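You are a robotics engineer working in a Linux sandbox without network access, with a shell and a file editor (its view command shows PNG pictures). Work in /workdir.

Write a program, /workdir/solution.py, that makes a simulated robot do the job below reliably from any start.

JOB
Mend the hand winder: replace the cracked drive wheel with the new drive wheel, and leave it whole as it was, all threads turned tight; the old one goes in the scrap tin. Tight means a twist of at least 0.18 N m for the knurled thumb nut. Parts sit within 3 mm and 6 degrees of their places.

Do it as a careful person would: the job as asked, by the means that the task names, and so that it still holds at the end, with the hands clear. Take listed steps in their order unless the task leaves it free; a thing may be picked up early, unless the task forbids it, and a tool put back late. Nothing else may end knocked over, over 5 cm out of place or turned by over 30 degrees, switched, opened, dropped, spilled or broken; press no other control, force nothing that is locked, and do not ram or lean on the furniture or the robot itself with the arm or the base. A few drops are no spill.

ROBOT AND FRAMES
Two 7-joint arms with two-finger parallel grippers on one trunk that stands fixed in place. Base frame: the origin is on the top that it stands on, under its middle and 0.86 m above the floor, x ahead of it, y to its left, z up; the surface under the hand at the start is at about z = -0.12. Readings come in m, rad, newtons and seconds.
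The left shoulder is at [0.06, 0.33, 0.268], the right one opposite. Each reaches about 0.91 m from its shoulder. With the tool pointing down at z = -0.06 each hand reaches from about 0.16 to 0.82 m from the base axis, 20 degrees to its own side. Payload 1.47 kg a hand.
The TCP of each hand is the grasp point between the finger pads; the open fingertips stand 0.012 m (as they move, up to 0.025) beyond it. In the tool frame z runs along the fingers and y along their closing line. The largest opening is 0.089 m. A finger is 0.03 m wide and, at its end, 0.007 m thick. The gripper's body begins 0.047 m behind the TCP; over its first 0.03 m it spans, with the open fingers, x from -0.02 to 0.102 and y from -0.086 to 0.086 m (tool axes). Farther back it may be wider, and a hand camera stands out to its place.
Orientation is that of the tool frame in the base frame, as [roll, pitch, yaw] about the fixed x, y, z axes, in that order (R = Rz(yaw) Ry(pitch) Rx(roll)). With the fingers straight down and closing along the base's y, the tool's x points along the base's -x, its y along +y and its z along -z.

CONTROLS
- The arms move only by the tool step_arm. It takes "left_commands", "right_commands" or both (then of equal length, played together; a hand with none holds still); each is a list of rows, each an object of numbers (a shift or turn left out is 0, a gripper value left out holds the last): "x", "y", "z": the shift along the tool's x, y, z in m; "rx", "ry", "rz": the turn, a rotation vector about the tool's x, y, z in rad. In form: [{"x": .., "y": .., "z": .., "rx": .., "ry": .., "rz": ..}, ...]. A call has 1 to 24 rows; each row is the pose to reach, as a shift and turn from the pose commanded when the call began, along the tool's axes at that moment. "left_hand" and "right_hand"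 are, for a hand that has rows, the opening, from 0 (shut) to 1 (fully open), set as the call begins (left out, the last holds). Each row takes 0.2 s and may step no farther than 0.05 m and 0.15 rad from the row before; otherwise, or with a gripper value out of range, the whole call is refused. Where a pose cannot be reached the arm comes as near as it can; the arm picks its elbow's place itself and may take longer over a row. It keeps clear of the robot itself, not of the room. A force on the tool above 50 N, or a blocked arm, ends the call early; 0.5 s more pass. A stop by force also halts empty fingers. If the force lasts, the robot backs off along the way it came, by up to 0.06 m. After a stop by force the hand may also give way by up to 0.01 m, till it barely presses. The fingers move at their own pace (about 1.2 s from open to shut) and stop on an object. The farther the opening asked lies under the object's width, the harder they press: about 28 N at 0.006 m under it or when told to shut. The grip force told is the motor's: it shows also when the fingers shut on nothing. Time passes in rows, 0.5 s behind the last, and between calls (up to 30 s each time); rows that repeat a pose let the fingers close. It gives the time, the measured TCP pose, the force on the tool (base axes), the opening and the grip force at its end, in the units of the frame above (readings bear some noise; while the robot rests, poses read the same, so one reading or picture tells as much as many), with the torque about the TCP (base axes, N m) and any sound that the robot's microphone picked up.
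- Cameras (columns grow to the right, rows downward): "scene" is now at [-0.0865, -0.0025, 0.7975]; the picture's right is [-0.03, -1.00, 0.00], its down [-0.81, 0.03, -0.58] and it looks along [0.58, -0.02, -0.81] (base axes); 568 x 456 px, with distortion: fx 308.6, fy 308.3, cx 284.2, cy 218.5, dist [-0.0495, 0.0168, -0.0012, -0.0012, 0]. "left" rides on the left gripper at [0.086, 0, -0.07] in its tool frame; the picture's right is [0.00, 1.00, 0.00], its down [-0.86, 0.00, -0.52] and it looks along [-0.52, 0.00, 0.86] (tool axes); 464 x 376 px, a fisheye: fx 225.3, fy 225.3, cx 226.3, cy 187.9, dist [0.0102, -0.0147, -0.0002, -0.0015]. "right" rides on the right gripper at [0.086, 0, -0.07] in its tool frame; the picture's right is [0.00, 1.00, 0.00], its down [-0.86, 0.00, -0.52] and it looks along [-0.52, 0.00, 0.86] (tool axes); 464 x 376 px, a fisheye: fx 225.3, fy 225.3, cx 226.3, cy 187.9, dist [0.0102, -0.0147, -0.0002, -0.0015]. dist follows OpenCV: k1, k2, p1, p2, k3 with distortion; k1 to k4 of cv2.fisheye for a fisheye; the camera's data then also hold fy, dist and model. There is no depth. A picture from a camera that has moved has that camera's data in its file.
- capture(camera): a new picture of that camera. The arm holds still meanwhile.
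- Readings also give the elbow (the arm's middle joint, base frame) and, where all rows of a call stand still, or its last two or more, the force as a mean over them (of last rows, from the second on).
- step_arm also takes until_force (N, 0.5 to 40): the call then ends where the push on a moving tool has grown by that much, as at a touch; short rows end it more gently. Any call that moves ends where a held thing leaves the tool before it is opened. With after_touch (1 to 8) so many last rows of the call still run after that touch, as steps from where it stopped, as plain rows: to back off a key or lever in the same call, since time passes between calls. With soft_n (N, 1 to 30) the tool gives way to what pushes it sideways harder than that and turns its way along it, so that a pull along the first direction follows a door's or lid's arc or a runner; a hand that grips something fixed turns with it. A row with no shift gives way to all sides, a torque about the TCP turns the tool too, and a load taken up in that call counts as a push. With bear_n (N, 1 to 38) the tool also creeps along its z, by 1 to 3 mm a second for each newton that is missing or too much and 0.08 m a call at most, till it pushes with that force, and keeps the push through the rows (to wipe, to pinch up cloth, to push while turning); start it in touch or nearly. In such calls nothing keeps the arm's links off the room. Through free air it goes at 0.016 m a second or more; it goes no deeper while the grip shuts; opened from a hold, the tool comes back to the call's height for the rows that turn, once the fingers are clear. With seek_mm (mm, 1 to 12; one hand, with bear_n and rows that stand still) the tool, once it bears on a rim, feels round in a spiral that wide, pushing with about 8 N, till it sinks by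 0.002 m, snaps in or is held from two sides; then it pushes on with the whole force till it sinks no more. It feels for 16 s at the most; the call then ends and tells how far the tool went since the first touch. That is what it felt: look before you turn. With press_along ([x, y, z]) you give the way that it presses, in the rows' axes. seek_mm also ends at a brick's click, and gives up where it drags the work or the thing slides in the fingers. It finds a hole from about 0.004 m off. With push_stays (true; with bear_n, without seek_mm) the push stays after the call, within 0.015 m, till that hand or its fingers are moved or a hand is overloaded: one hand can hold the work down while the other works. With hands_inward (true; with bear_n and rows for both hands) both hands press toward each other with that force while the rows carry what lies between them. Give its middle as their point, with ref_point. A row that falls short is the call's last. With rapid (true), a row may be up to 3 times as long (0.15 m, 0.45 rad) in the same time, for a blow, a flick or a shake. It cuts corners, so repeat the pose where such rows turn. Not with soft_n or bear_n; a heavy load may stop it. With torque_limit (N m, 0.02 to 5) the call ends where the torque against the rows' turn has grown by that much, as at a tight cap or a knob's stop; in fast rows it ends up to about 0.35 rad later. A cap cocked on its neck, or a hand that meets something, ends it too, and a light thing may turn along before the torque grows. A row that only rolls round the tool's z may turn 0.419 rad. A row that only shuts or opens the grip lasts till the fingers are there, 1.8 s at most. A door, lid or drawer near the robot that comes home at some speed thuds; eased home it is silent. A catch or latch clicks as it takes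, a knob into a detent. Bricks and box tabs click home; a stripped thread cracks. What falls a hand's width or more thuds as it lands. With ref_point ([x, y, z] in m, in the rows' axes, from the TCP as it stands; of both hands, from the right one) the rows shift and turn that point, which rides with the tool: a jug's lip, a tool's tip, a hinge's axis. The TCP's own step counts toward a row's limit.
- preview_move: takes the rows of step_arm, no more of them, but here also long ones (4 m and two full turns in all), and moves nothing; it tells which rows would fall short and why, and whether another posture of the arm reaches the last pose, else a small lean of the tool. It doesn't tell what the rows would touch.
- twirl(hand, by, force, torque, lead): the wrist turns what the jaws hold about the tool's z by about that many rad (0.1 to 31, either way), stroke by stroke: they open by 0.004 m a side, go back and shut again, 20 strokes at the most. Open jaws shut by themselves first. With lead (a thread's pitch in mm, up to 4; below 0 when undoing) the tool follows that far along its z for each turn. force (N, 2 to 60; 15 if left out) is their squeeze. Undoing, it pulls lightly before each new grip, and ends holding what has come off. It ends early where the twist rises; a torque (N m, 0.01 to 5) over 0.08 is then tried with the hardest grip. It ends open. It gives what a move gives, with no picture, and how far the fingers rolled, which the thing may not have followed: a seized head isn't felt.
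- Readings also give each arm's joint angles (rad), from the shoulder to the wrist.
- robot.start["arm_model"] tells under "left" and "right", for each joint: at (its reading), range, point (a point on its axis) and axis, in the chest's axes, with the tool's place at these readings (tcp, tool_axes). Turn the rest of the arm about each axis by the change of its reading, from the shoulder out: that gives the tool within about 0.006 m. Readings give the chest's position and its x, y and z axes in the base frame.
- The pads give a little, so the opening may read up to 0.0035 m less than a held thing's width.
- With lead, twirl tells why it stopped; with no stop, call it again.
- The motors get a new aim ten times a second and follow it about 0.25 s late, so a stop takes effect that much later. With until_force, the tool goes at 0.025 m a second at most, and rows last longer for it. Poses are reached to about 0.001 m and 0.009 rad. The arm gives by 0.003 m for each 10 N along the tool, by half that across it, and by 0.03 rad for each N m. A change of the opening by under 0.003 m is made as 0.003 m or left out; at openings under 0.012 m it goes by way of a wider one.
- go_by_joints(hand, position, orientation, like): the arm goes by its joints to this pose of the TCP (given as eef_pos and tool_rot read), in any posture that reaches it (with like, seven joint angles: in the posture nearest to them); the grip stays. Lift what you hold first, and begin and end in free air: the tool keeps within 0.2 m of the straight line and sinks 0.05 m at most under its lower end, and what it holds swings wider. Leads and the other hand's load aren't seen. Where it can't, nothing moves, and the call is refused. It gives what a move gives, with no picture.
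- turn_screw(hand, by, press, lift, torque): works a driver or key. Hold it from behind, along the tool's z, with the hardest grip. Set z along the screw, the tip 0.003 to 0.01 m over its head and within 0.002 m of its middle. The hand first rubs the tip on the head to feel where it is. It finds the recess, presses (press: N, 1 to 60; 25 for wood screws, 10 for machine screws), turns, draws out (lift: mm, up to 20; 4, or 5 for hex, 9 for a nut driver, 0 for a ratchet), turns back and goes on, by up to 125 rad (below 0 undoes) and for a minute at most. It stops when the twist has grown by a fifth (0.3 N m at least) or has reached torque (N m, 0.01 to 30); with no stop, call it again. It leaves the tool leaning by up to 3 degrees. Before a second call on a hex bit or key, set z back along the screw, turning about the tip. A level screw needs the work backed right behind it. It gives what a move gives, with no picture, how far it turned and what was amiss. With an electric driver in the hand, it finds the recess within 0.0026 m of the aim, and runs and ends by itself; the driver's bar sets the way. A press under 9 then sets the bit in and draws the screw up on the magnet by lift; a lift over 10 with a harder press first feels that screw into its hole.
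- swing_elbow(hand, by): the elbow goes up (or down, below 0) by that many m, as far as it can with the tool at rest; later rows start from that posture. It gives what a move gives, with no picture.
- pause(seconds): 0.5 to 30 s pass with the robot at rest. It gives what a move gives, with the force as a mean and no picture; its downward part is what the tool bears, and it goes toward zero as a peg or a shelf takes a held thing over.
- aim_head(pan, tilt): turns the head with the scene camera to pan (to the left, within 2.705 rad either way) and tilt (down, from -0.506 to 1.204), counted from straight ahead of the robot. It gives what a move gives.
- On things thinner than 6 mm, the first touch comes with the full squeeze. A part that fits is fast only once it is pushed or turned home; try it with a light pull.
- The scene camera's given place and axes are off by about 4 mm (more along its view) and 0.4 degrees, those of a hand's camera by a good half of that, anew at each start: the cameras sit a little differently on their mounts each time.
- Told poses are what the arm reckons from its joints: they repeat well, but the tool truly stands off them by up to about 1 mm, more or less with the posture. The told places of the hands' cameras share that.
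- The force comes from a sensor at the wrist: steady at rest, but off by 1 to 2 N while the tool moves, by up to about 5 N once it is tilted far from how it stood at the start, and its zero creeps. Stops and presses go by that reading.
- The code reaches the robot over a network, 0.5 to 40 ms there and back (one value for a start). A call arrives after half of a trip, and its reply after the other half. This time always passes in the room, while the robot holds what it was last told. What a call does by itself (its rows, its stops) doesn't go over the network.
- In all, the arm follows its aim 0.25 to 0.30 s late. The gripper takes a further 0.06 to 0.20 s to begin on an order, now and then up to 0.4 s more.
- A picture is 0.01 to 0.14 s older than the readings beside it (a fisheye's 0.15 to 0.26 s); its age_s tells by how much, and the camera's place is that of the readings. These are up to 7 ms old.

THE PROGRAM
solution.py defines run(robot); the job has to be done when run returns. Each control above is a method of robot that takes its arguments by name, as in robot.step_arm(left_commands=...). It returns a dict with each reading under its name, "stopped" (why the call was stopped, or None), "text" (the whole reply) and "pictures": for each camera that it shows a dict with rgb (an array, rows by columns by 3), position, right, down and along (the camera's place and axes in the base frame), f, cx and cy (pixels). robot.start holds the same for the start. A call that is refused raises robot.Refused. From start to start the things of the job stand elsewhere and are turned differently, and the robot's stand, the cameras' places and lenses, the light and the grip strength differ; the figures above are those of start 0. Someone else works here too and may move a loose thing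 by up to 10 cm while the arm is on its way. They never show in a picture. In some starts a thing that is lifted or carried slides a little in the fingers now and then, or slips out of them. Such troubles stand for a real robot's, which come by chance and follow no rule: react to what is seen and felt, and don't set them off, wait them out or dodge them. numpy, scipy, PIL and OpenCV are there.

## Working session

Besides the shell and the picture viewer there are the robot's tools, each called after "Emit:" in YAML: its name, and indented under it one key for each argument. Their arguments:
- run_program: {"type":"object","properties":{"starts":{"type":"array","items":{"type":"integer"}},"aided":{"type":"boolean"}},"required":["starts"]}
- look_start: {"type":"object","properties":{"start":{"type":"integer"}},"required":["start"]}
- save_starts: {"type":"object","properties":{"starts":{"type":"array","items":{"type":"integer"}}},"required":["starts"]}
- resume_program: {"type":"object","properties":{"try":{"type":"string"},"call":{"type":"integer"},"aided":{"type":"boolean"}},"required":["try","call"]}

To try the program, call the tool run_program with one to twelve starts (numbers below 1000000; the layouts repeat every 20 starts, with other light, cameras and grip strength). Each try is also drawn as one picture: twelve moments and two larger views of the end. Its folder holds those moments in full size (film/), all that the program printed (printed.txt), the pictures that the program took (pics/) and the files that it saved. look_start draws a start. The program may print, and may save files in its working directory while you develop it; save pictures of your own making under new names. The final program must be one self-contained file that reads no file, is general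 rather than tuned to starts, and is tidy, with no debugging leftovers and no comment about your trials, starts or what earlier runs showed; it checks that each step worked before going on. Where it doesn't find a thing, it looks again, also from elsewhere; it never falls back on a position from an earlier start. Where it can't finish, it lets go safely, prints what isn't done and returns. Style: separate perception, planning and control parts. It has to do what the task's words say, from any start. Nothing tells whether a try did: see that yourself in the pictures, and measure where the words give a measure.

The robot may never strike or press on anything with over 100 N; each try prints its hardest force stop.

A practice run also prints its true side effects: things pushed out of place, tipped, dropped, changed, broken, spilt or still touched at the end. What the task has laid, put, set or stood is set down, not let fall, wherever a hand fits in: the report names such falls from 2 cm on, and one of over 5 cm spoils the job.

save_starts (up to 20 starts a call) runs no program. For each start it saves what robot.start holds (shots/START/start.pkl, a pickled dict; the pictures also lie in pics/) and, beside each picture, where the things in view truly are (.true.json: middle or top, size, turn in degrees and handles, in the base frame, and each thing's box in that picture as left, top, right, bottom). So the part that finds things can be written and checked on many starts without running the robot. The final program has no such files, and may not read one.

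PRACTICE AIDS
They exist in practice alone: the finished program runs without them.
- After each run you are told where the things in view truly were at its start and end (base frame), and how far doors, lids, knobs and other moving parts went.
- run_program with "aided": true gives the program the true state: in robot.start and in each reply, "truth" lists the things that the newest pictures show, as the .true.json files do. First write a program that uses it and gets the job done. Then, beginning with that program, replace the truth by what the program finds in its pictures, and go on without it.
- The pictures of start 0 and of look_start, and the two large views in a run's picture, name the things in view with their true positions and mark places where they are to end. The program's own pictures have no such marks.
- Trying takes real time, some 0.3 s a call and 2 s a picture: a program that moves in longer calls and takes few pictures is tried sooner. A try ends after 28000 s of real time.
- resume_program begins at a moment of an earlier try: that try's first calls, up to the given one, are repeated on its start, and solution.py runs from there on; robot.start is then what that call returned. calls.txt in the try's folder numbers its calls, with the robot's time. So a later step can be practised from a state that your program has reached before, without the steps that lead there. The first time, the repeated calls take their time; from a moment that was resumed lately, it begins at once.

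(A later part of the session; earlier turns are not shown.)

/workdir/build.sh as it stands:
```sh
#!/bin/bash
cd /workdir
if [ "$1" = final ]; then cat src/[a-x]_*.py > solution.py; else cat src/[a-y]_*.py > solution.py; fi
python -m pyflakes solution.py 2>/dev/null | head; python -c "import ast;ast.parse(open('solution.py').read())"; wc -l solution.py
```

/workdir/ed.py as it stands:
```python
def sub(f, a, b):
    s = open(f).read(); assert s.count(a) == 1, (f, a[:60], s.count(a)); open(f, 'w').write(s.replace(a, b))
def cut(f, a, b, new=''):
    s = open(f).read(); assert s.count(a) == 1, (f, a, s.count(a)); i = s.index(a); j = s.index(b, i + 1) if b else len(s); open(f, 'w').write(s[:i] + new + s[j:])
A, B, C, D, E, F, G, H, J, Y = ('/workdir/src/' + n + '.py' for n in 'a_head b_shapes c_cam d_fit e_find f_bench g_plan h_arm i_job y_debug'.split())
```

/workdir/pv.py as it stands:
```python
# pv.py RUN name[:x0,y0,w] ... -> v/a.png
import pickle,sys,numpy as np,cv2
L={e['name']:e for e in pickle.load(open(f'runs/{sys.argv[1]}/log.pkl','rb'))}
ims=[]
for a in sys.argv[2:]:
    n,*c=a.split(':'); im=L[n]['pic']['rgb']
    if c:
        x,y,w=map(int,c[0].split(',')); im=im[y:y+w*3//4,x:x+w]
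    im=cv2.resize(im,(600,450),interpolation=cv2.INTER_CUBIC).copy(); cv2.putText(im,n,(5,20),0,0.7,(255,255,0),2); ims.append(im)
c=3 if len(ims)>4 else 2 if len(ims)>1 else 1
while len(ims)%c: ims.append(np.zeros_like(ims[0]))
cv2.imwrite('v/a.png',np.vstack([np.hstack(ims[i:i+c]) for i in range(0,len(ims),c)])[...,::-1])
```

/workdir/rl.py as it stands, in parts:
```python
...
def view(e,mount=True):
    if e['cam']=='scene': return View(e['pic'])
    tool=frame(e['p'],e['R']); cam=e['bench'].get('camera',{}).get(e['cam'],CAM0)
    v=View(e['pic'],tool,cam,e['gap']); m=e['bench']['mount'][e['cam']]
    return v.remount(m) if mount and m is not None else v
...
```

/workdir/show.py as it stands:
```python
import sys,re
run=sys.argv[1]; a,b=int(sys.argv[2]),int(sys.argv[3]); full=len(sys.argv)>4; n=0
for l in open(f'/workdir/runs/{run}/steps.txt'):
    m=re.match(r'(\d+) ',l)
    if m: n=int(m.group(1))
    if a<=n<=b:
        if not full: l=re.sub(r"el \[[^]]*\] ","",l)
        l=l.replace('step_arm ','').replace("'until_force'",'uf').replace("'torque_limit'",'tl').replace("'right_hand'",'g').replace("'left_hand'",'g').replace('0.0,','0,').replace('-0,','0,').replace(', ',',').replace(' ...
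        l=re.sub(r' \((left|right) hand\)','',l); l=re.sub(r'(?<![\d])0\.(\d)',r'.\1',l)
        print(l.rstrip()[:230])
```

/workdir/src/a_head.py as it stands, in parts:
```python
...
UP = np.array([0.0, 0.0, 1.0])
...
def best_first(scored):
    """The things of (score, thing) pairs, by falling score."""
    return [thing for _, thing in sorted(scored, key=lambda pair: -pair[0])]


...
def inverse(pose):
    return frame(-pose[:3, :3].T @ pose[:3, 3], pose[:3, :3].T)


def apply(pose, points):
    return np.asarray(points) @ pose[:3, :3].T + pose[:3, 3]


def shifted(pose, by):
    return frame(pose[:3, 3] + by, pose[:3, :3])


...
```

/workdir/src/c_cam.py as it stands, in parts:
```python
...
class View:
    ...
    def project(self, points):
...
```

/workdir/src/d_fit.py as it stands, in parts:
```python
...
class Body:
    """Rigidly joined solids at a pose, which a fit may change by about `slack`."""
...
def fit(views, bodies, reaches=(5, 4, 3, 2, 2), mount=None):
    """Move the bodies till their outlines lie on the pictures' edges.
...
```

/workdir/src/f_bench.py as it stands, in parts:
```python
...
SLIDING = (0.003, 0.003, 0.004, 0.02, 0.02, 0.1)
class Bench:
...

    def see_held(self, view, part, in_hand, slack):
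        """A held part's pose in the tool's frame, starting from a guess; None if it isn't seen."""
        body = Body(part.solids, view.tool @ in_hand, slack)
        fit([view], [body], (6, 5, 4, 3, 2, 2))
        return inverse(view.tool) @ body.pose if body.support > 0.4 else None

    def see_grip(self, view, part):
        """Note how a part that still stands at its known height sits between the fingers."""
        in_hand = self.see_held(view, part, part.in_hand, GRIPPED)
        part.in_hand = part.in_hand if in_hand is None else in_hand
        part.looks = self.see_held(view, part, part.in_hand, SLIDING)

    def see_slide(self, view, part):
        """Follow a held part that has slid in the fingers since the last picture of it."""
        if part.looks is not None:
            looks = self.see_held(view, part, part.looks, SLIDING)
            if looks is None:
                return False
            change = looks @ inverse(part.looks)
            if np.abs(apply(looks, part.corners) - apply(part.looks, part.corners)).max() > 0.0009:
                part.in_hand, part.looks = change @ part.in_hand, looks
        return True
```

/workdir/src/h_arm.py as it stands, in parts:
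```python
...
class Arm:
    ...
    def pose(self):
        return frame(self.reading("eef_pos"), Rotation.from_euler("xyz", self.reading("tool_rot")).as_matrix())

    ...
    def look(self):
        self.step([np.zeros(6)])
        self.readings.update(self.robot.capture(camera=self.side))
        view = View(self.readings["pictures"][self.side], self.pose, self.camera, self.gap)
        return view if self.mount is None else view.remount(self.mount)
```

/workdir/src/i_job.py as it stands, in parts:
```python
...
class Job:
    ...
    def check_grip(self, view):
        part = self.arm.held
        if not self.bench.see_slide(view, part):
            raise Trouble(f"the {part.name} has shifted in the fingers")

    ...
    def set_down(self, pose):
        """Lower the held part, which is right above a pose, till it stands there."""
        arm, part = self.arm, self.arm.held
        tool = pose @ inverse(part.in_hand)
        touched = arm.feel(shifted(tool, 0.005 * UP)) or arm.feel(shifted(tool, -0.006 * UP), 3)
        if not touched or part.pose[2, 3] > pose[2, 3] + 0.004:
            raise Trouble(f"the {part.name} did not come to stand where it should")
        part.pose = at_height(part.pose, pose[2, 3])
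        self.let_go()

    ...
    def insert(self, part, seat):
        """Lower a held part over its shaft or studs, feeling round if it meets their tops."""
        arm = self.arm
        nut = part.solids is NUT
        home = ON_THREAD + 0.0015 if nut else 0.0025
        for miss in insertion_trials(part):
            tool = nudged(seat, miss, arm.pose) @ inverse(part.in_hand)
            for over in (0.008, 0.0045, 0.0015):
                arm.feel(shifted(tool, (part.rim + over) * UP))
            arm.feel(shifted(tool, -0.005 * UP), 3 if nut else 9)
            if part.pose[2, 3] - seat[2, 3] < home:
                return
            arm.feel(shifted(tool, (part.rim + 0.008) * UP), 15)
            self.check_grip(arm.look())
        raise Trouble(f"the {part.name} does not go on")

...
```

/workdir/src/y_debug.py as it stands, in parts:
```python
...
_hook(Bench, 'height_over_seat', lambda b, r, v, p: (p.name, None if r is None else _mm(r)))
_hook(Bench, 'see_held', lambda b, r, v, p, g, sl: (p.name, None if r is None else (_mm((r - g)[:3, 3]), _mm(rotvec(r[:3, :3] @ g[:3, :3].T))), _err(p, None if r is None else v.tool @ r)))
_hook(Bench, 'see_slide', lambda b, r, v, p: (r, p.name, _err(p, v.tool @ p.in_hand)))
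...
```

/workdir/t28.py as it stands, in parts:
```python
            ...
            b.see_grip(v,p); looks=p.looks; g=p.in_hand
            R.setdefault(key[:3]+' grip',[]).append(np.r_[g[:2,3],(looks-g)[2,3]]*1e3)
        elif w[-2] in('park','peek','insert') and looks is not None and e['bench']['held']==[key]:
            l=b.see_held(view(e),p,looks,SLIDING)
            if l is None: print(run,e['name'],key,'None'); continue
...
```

```bash
cd /workdir && PYTHONPATH=. python - <<'E'
from ed import *
sub(F,'''            change = looks @ inverse(part.looks)
            if np.abs(apply(looks, part.corners) - apply(part.looks, part.corners)).max() > 0.0009:
                part.in_hand, part.looks = change @ part.in_hand, looks
''','''            now, before = (view.project(apply(view.tool @ pose, part.corners)) for pose in (looks, part.looks))
            if np.linalg.norm(now - before, axis=1).max() > 2:    # pixels; less comes from the background
                part.in_hand, part.looks = looks @ inverse(part.looks) @ part.in_hand, looks
''')
sub(J,'''            if part.pose[2, 3] - seat[2, 3] < home:
                return
''','''            height = part.pose[2, 3] - seat[2, 3]
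            if height < home:
                return
            if nut and height < part.rim + 0.003:    # the stud's top, as it was felt
                home = max(home, height - 0.0024)
''')
E
./build.sh; python show.py 030_start48 140 180 | cut -c1-220
```

```text
1983 solution.py
140 246.3 r 13 [0,0,0,0,0,5.116] -> [.5697,-.19,-.0293] [3.138,.002,-2.363] q7 2.176 F [-1.2,.2,.0] T [-.03,-.17,.02] gap .0343
141 247.7 r 1 [0,0,0,0,0,.0] {g: .0} -> [.5692,-.1901,-.0295] [3.136,.002,-2.363] q7 2.176 F [-1.7,.9,.4] T [-.02,-.06,-.02] gap .0256
142 250.8 r 13 [0,0,-.0008,0,0,-5.126] -> [.5689,-.1903,-.0289] [3.139,.002,2.768] q7 -2.169 F [-.5,.2,-.3] T [-.03,-.07,.01] gap .0256
143 252.4 r 5 [0,0,-.004,0,0,.0] {uf: 3} -> [.5692,-.1899,-.0248] [3.14,.002,2.765] q7 -2.169 F [-.4,.1,-.7] T [-.02,-.06,.01] gap .0256
144 253.2 r 1 [0,0,0,0,0,.0] -> [.5691,-.19,-.0251] [3.14,.002,2.765] q7 -2.169 F [-.4,.1,-.7] T [-.02,-.06,.01] gap .0256
145 capture right ['g','take_off','take','look']
## see_held ('thumb nut by the crank',([-.7,.4,-.0],[0,0,-.0]),'') cpu .0
## see_held ('thumb nut by the crank',([.2,0,-.2],[.2,-.1,.2]),'') cpu .0
146 255.0 r 6 [0,0,-.012,0,0,.0] {uf: 7} -> [.5693,-.1904,-.0129] [3.14,.002,2.765] q7 -2.18 F [-.5,-.1,-1.0] T [.01,-.08,.0] gap .0256
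147 256.1 r 1 [0,0,-.0111,0,0,.0] -> [.5687,-.1903,-.0024] [3.14,.002,2.765] q7 -2.19 F [-.7,.2,-.6] T [-.04,-.1,.01] gap .0256
148 257.1 r 2 [.0516,.0399,-.0007,.0015,.0021,-.123] -> [.5358,-.135,-.0009] [3.138,0,2.883] q7 -2.166 F [-.3,-.1,-.7] T [0,-.06,.01] gap .0256
149 262.0 r 22 [.0006,.0006,.0009,.0002,-.0055,3.065] -> [.5352,-.1336,-.0022] [3.14,.005,-.175] q7 .485 F [-.7,.4,-.5] T [-.06,-.1,.01] gap .0256
150 263.3 r 3 [-.0875,-.0409,-.0001,.0067,.0047,-.1688] -> [.456,-.0778,-.0014] [-3.133,-.003,-.009] q7 .524 F [-1.2,.5,-1.2] T [-.07,-.15,.0] gap .0256
151 264.1 r 1 [0,0,0,0,0,.0] -> [.4561,-.0779,-.0016] [-3.135,0,-.009] q7 .522 F [-.7,.2,-.7] T [-.03,-.1,.01] gap .0256
152 capture right ['g','take_off','park','look']
## see_held ('thumb nut by the crank',([1.3,0,.4],[-.7,-1.5,-.5]),'') cpu .0
## see_slide (True,'thumb nut by the crank','') cpu .0
153 269.1 r 21 [-.0013,.0008,.0768,-.0003,.0014,-.0023] {uf: 5} -> [.4558,-.0779,-.0769] [-3.135,0,-.009] q7 .506 F [-.2,.3,.1] T [-.02,-.08,.01] gap .0256 row 21: TOUCH; ,as far along as the tool got
## @153 TROUBLE the thumb nut by the crank did not come to stand where it should
154 capture scene ['take_off','park','set_down','_ti']
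155 capture right ['take_off','park','set_down','_ti']
## @155 recover
156 270.1 r 2 [0,-.0005,-.0755,0,0,-.0] -> [.4543,-.0788,-.0012] [-3.135,.002,-.009] q7 .525 F [-.4,.2,-1.3] T [-.03,-.06,.01] gap .0256
157 270.9 r 1 [-.0001,-.0003,-.0397,0,0,.0] -> [.4547,-.078,.0381] [-3.135,0,-.009] q7 .538 F [-1.0,-.2,-.9] T [.03,-.17,.01] gap .0256
158 272.3 r 4 [.0808,.0002,-.0004,-.0065,-.0016,-.4948] -> [.5359,-.0789,.0388] [-3.141,-.005,.487] q7 .003 F [-.3,.3,-.5] T [-.06,-.05,.0] gap .0256
159 274.1 r 6 [0,0,0,0,0,2.397] -> [.5357,-.0786,.0393] [-3.138,.002,-1.909] q7 2.171 F [-.9,.3,-.8] T [-.05,-.13,.01] gap .0256
160 274.8 r 1 [0,0,0,0,0,.0] -> [.5354,-.0787,.0388] [-3.14,.002,-1.904] q7 2.168 F [-.5,.4,-.5] T [-.05,-.07,.01] gap .0256
161 capture right ['recover','check_round','look_round','look']
162 276.2 r 4 [0,0,0,0,0,-1.368] -> [.5352,-.0788,.0387] [-3.14,-.005,-.545] q7 .935 F [-.3,.3,-.7] T [-.04,-.04,.01] gap .0256
163 277.0 r 1 [0,0,0,0,0,.0] -> [.5355,-.0783,.0384] [-3.14,-.007,-.543] q7 .937 F [-.3,.3,-.7] T [-.05,-.05,.01] gap .0256
164 capture right ['recover','check_round','look_round','look']
165 278.6 r 5 [0,0,0,0,0,-1.737] -> [.5351,-.0787,.0389] [-3.142,0,1.192] q7 -.63 F [-.4,.4,-.9] T [-.06,-.06,.01] gap .0256
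166 279.3 r 1 [0,0,0,0,0,.0] -> [.5351,-.0787,.0386] [-3.141,0,1.193] q7 -.632 F [-.5,.4,-.8] T [-.06,-.08,.01] gap .0256
167 capture right ['recover','check_round','look_round','look']
168 280.9 r 5 [0,0,0,0,0,-1.768] -> [.5355,-.0789,.0393] [-3.141,.005,2.962] q7 -2.225 F [.2,-.1,-.5] T [.02,.01,.01] gap .0256
169 281.7 r 1 [0,0,0,0,0,.0] -> [.5353,-.0788,.0393] [-3.142,.005,2.967] q7 -2.232 F [-.5,0,-.5] T [0,-.07,.01] gap .0256
170 capture right ['recover','check_round','look_round','look']
171 283.4 r 6 [0,0,0,0,0,2.232] -> [.5357,-.0791,.0392] [3.138,-.002,.735] q7 -.213 F [-.5,.4,-.3] T [-.06,-.08,.01] gap .0256
## fit_winder (np.True_,None,'[569.5,-100.3,-111.5] -89.98 ') cpu .7
## see_tin (True,[492.9,149.3]) cpu .2
## put_aside
172 286.3 r 3 [-.0523,.0871,.0407,.0034,-.0023,.1892] -> [.5552,-.1789,-.0012] [3.138,0,.541] q7 -.239 F [-.4,.1,-.7] T [-.03,-.06,.01] gap .0256
173 288.7 r 9 [.0003,.0001,.0001,.0031,.0022,-1.2254] -> [.5555,-.1782,-.0018] [3.14,-.002,1.771] q7 -1.325 F [-.6,.1,-.6] T [-.02,-.09,.0] gap .0256
174 289.9 r 3 [-.1022,-.0006,-.0007,.0014,-.0022,.2012] -> [.5744,-.2784,-.0008] [-3.135,-.004,1.571] q7 -1.361 F [-.2,.4,.1] T [-.05,-.03,.01] gap .0252
175 290.3 r 21 [-.0004,.0014,.0745,-.0066,-.004,.0012] {uf: 5} -> [.5746,-.2785,-.0032] [-3.135,-.002,1.571] q7 -1.358 F [-.3,.2,.0] T [-.03,-.05,.01] gap .0 row 1: the held thing left the tool
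## @175 TEXT row 1: the held thing left the tool;
## @175 TROUBLE the thumb nut by the crank slipped out of the fingers
176 capture scene ['feel','move','step','_ti']
177 capture right ['feel','move','step','_ti']
## @177 recover
178 291.6 r 1 [0,0,0,0,0,.0] {g: .169} -> [.5748,-.2785,-.0031] [-3.135,-.002,1.571] q7 -1.358 F [-.3,.1,-.3] T [-.02,-.04,.01] gap .0149
179 292.3 r 1 [0,0,0,0,0,.0] -> [.5748,-.2785,-.0031] [-3.135,-.002,1.571] q7 -1.358 F [-.4,.2,-.2] T [-.02,-.06,.01] gap .0149
180 293.4 r 2 [.0001,-.0003,-.0416,0,0,.0] -> [.5745,-.2781,.0383] [-3.135,-.002,1.569] q7 -1.375 F [-.6,.3,-.4] T [-.05,-.08,.01] gap .0149
```

```bash
cd /workdir && python pv.py 030_start48 145:136,170,180 152:136,170,180 155:136,170,180 161:136,170,180 170:136,170,180 154
```

```text
(no output)
```

View /workdir/v/a.png

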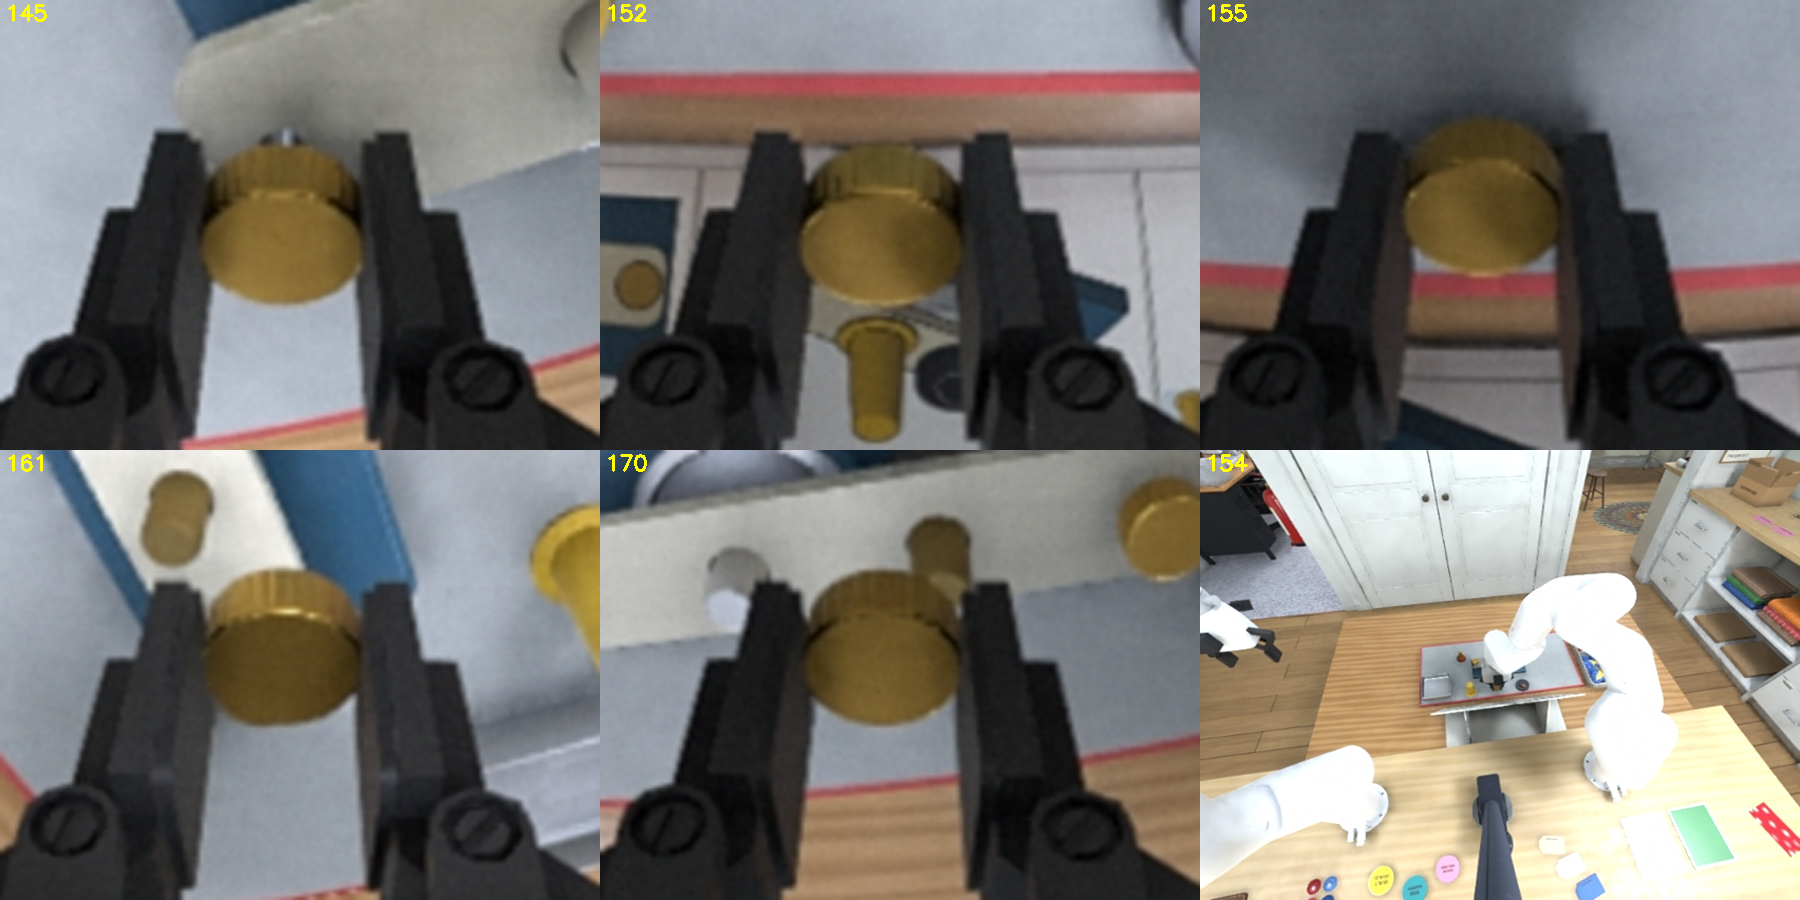

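```bash
cd /workdir && PYTHONPATH=. python - <<'E'
from ed import *
cut(F,'    def see_held(','    def see_grip(','''    def see_held(self, view, part, in_hand, slack, sinkings=(0,)):
        """A held part's pose in the tool's frame, from a guess and how far it may have sunk; or None."""
        found = []
        for sinking in sinkings:
            body = Body(part.solids, shifted(view.tool @ in_hand, -sinking * UP), slack)
            fit([view], [body], (6, 5, 4, 3, 2, 2))
            found.append((body.support - 10 * sinking, body))
        body = best_first(found)[0]
        return inverse(view.tool) @ body.pose if body.support > 0.4 else None

''')
sub(F,"looks = self.see_held(view, part, part.looks, SLIDING)","looks = self.see_held(view, part, part.looks, SLIDING, (0, 0.004, 0.008))")
sub(F,'''part.in_hand, part.looks = looks @ inverse(part.looks) @ part.in_hand, looks
''','''part.in_hand, part.looks = looks @ inverse(part.looks) @ part.in_hand, looks
                part.pose = view.tool @ part.in_hand
''')
sub(J,'''        if not touched or part.pose[2, 3] > pose[2, 3] + 0.004:
''','''        if part.pose[2, 3] > pose[2, 3] + 0.004:
            self.check_grip(arm.look())
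        if not touched or part.pose[2, 3] > pose[2, 3] + 0.004:
''')
sub(Y,"lambda b, r, v, p, g, sl: (p.name","lambda b, r, v, p, g, sl, *_: (p.name")
E
sed -i "s/l=b.see_held(view(e),p,looks,SLIDING)/l=b.see_held(view(e),p,looks,SLIDING,(0,.004,.008))/; s/elif w\[-2\] in('park','peek','insert')/elif w[-2] in('park','peek','insert','set_down','look_round')/; s/m>1.0/m>1.5/; s/            R.setdefault(key\[:3\]+' grip'/            if looks is None: print(run,e['name'],key,'grip None'); continue\n&/" t28.py
(OMP_NUM_THREADS=1 python t28.py '030_*' | tail -30| grep -v ' grip [0-9]') & (OMP_NUM_THREADS=1 python t28.py '02[01]_*' > /tmp/o2.txt); wait; tail -40 /tmp/o2.txt | grep -v ' grip [0-9]'
```

```text
runs/030_start40 235 old peek 1.9 [0.22 0.14 0.91] [ 0.82 -0.81  0.41]
runs/030_start45 383 nut_b peek 2.9 [-0.16 -0.27 -1.86] [-0.36 -0.9  -0.26]
runs/030_start48 155 nut_a set_down 9.1 [ 1.01 -0.07  5.52] [ 0.4  -1.33  0.23]
runs/030_start48 161 nut_a look_round 9.2 [ 0.81 -0.11  5.9 ] [ 0.79 -0.62  0.47]
runs/030_start48 164 nut_a look_round 9.2 [0.69 0.02 6.09] [-0.12  0.38 -0.09]
runs/030_start48 167 nut_a look_round 9.2 [ 0.62 -0.01  6.11] [-0.35 -0.53 -0.15]
runs/030_start48 170 nut_a look_round 9.0 [ 0.41 -0.08  6.19] [ 0.74 -0.17  0.45]
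runs/030_start48 711 crank peek 6.2 [-0.02 -0.09  0.18] [  0.09   7.34 -98.28]
cor 20 mean [ 0.22  0.05 -0.06  0.81] std [0.75 0.1  0.52 0.25] max [1.2  0.33 0.88 1.28]
cra 20 mean [-0.1   0.02  0.1   0.72] std [0.15 0.08 0.13 1.28] max [0.37 0.18 0.42 6.23]
new 10 mean [-0.04 -0.01 -0.04  0.25] std [0.1  0.03 0.15 0.17] max [0.2  0.07 0.4  0.6 ]
nut 108 mean [ 0.55 -0.03 -0.36  0.95] std [0.47 0.11 1.55 1.84] max [1.7  0.39 6.19 9.23]
old 11 mean [0.05 0.09 0.03 0.7 ] std [0.22 0.16 0.33 0.42] max [0.31 0.27 0.91 1.91]
pla 20 mean [ 0.01 -0.01 -0.06  0.39] std [0.08 0.05 0.06 0.16] max [0.18 0.1  0.2  0.82]
runs/020_start0 600 crank peek 5.5 [-0.53 -0.02  0.64] [-1.19  1.73 94.19]
runs/020_start0 634 core peek 2.0 [ 1.24 -0.   -1.7 ] [-4.92  2.9   0.65]
runs/020_start5 231 old peek 1.9 [0.01 0.09 1.09] [ 0.43 -1.61  0.05]
runs/020_start9 73 crank park 3.9 [-0.17  0.2   0.24] [  3.29   2.72 -68.9 ]
runs/021_start22 291 old peek 1.6 [-0.26  0.37  0.01] [ 6.23 -1.02 -0.08]
runs/021_start22 327 plate grip None
runs/021_start29 416 plate grip None
cor 7 mean [-0.07  0.01  0.    0.92] std [0.74 0.13 0.8  0.5 ] max [1.24 0.27 1.7  2.03]
cra 9 mean [-0.06  0.06  0.09  1.37] std [0.2  0.09 0.22 1.84] max [0.53 0.2  0.64 5.49]
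new 9 mean [ 0.11 -0.02  0.03  0.52] std [0.22 0.04 0.22 0.42] max [0.52 0.08 0.34 1.27]
nut 27 mean [ 0.22 -0.05 -0.36  0.42] std [0.34 0.11 0.5  0.23] max [1.   0.25 1.39 0.92]
old 14 mean [-0.02  0.05  0.04  0.48] std [0.11 0.1  0.31 0.53] max [0.26 0.37 1.09 1.88]
pla 10 mean [ 0.07  0.01 -0.12  0.54] std [0.12 0.04 0.15 0.3 ] max [0.3  0.06 0.51 1.31]
```

```bash
cd /workdir && for a in 42:402 43:404 48:736; do s=${a%:*}; n=${a#*:}; python show.py 030_start$s $((n-6)) $((n+19)) | grep -E "see_part|hunt|uf:|g: .0}" | cut -c1-200; echo; done; python pv.py 030_start42 398 404 >/dev/null 2>&1 || echo nopic
```

```text
## see_part (True,'hand crank',[252.2,98.7,8.1],'') cpu .4
400 719.4 l 21 [.0004,.0008,.0759,-.0016,-.001,-.0005] {uf: 5} -> [.2526,.098,.0382] [-3.14,-.002,-.005] q7 .73 F [.3,.1,-.6] T [0,.05,-.01] gap .0739
401 720.7 l 4 [-.0005,-.0006,.0061,-.0016,-.001,.0015] {uf: 5} -> [.2518,.0992,.0317] [-3.14,-.002,-.007] q7 .745 F [.4,.2,-.5] T [-.02,.06,.0] gap .0739
402 722.7 l 1 [0,0,0,0,0,.0] {g: .0} -> [.2526,.0988,.0323] [3.141,0,-.009] q7 .737 F [.3,.1,.1] T [-.01,.06,-.01] gap .0

## see_part (True,'thumb nut by the core',[453.2,-21.9,-111.8],'') cpu .3
402 677.4 r 21 [.0002,-.0001,.0737,-.0036,0,.0058] {uf: 5} -> [.4533,-.0217,-.0777] [3.14,.002,.035] q7 .552 F [.2,-.1,-.2] T [0,.04,-.03] gap .0465
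403 678.7 r 4 [-.0001,.0002,.0063,.0016,.002,.0008] {uf: 5} -> [.4532,-.0221,-.0842] [3.14,.002,.035] q7 .55 F [.4,0,-.5] T [-.01,.06,-.03] gap .0465
404 680.3 r 1 [0,0,0,0,0,.0] {g: .0} -> [.4533,-.022,-.0842] [3.14,.002,.035] q7 .55 F [.2,0,-.5] T [-.02,.03,-.03] gap .0
## hunt thumb nut by the core .86 [474.3,-118.0,-112.6]

## see_part (True,'winding core',[456.8,21.7,-111.5],'') cpu .2
734 1190.9 r 21 [-.001,.0005,.0699,-.0016,-.0042,.0001] {uf: 5} -> [.456,.0211,-.057] [-3.137,.002,-.004] q7 .513 F [-.7,.3,-.2] T [-.06,-.1,-.02] gap .0496
735 1192.2 r 3 [.0007,-.0005,.0059,-.0026,.0048,.0001] {uf: 5} -> [.4567,.0216,-.0628] [-3.14,-.005,-.004] q7 .517 F [-.8,.5,.4] T [-.1,-.11,.0] gap .0496
736 1193.5 r 1 [0,0,0,0,0,.0] {g: .0} -> [.4568,.0217,-.063] [-3.139,-.005,-.004] q7 .517 F [-.9,.4,.2] T [-.08,-.13,.0] gap .0
## hunt winding core .82 [501.4,56.6,-111.9]
```

```bash
cd /workdir && ./build.sh && rm -rf src_bak4 && cp -r src src_bak4
```

```text
1990 solution.py
```

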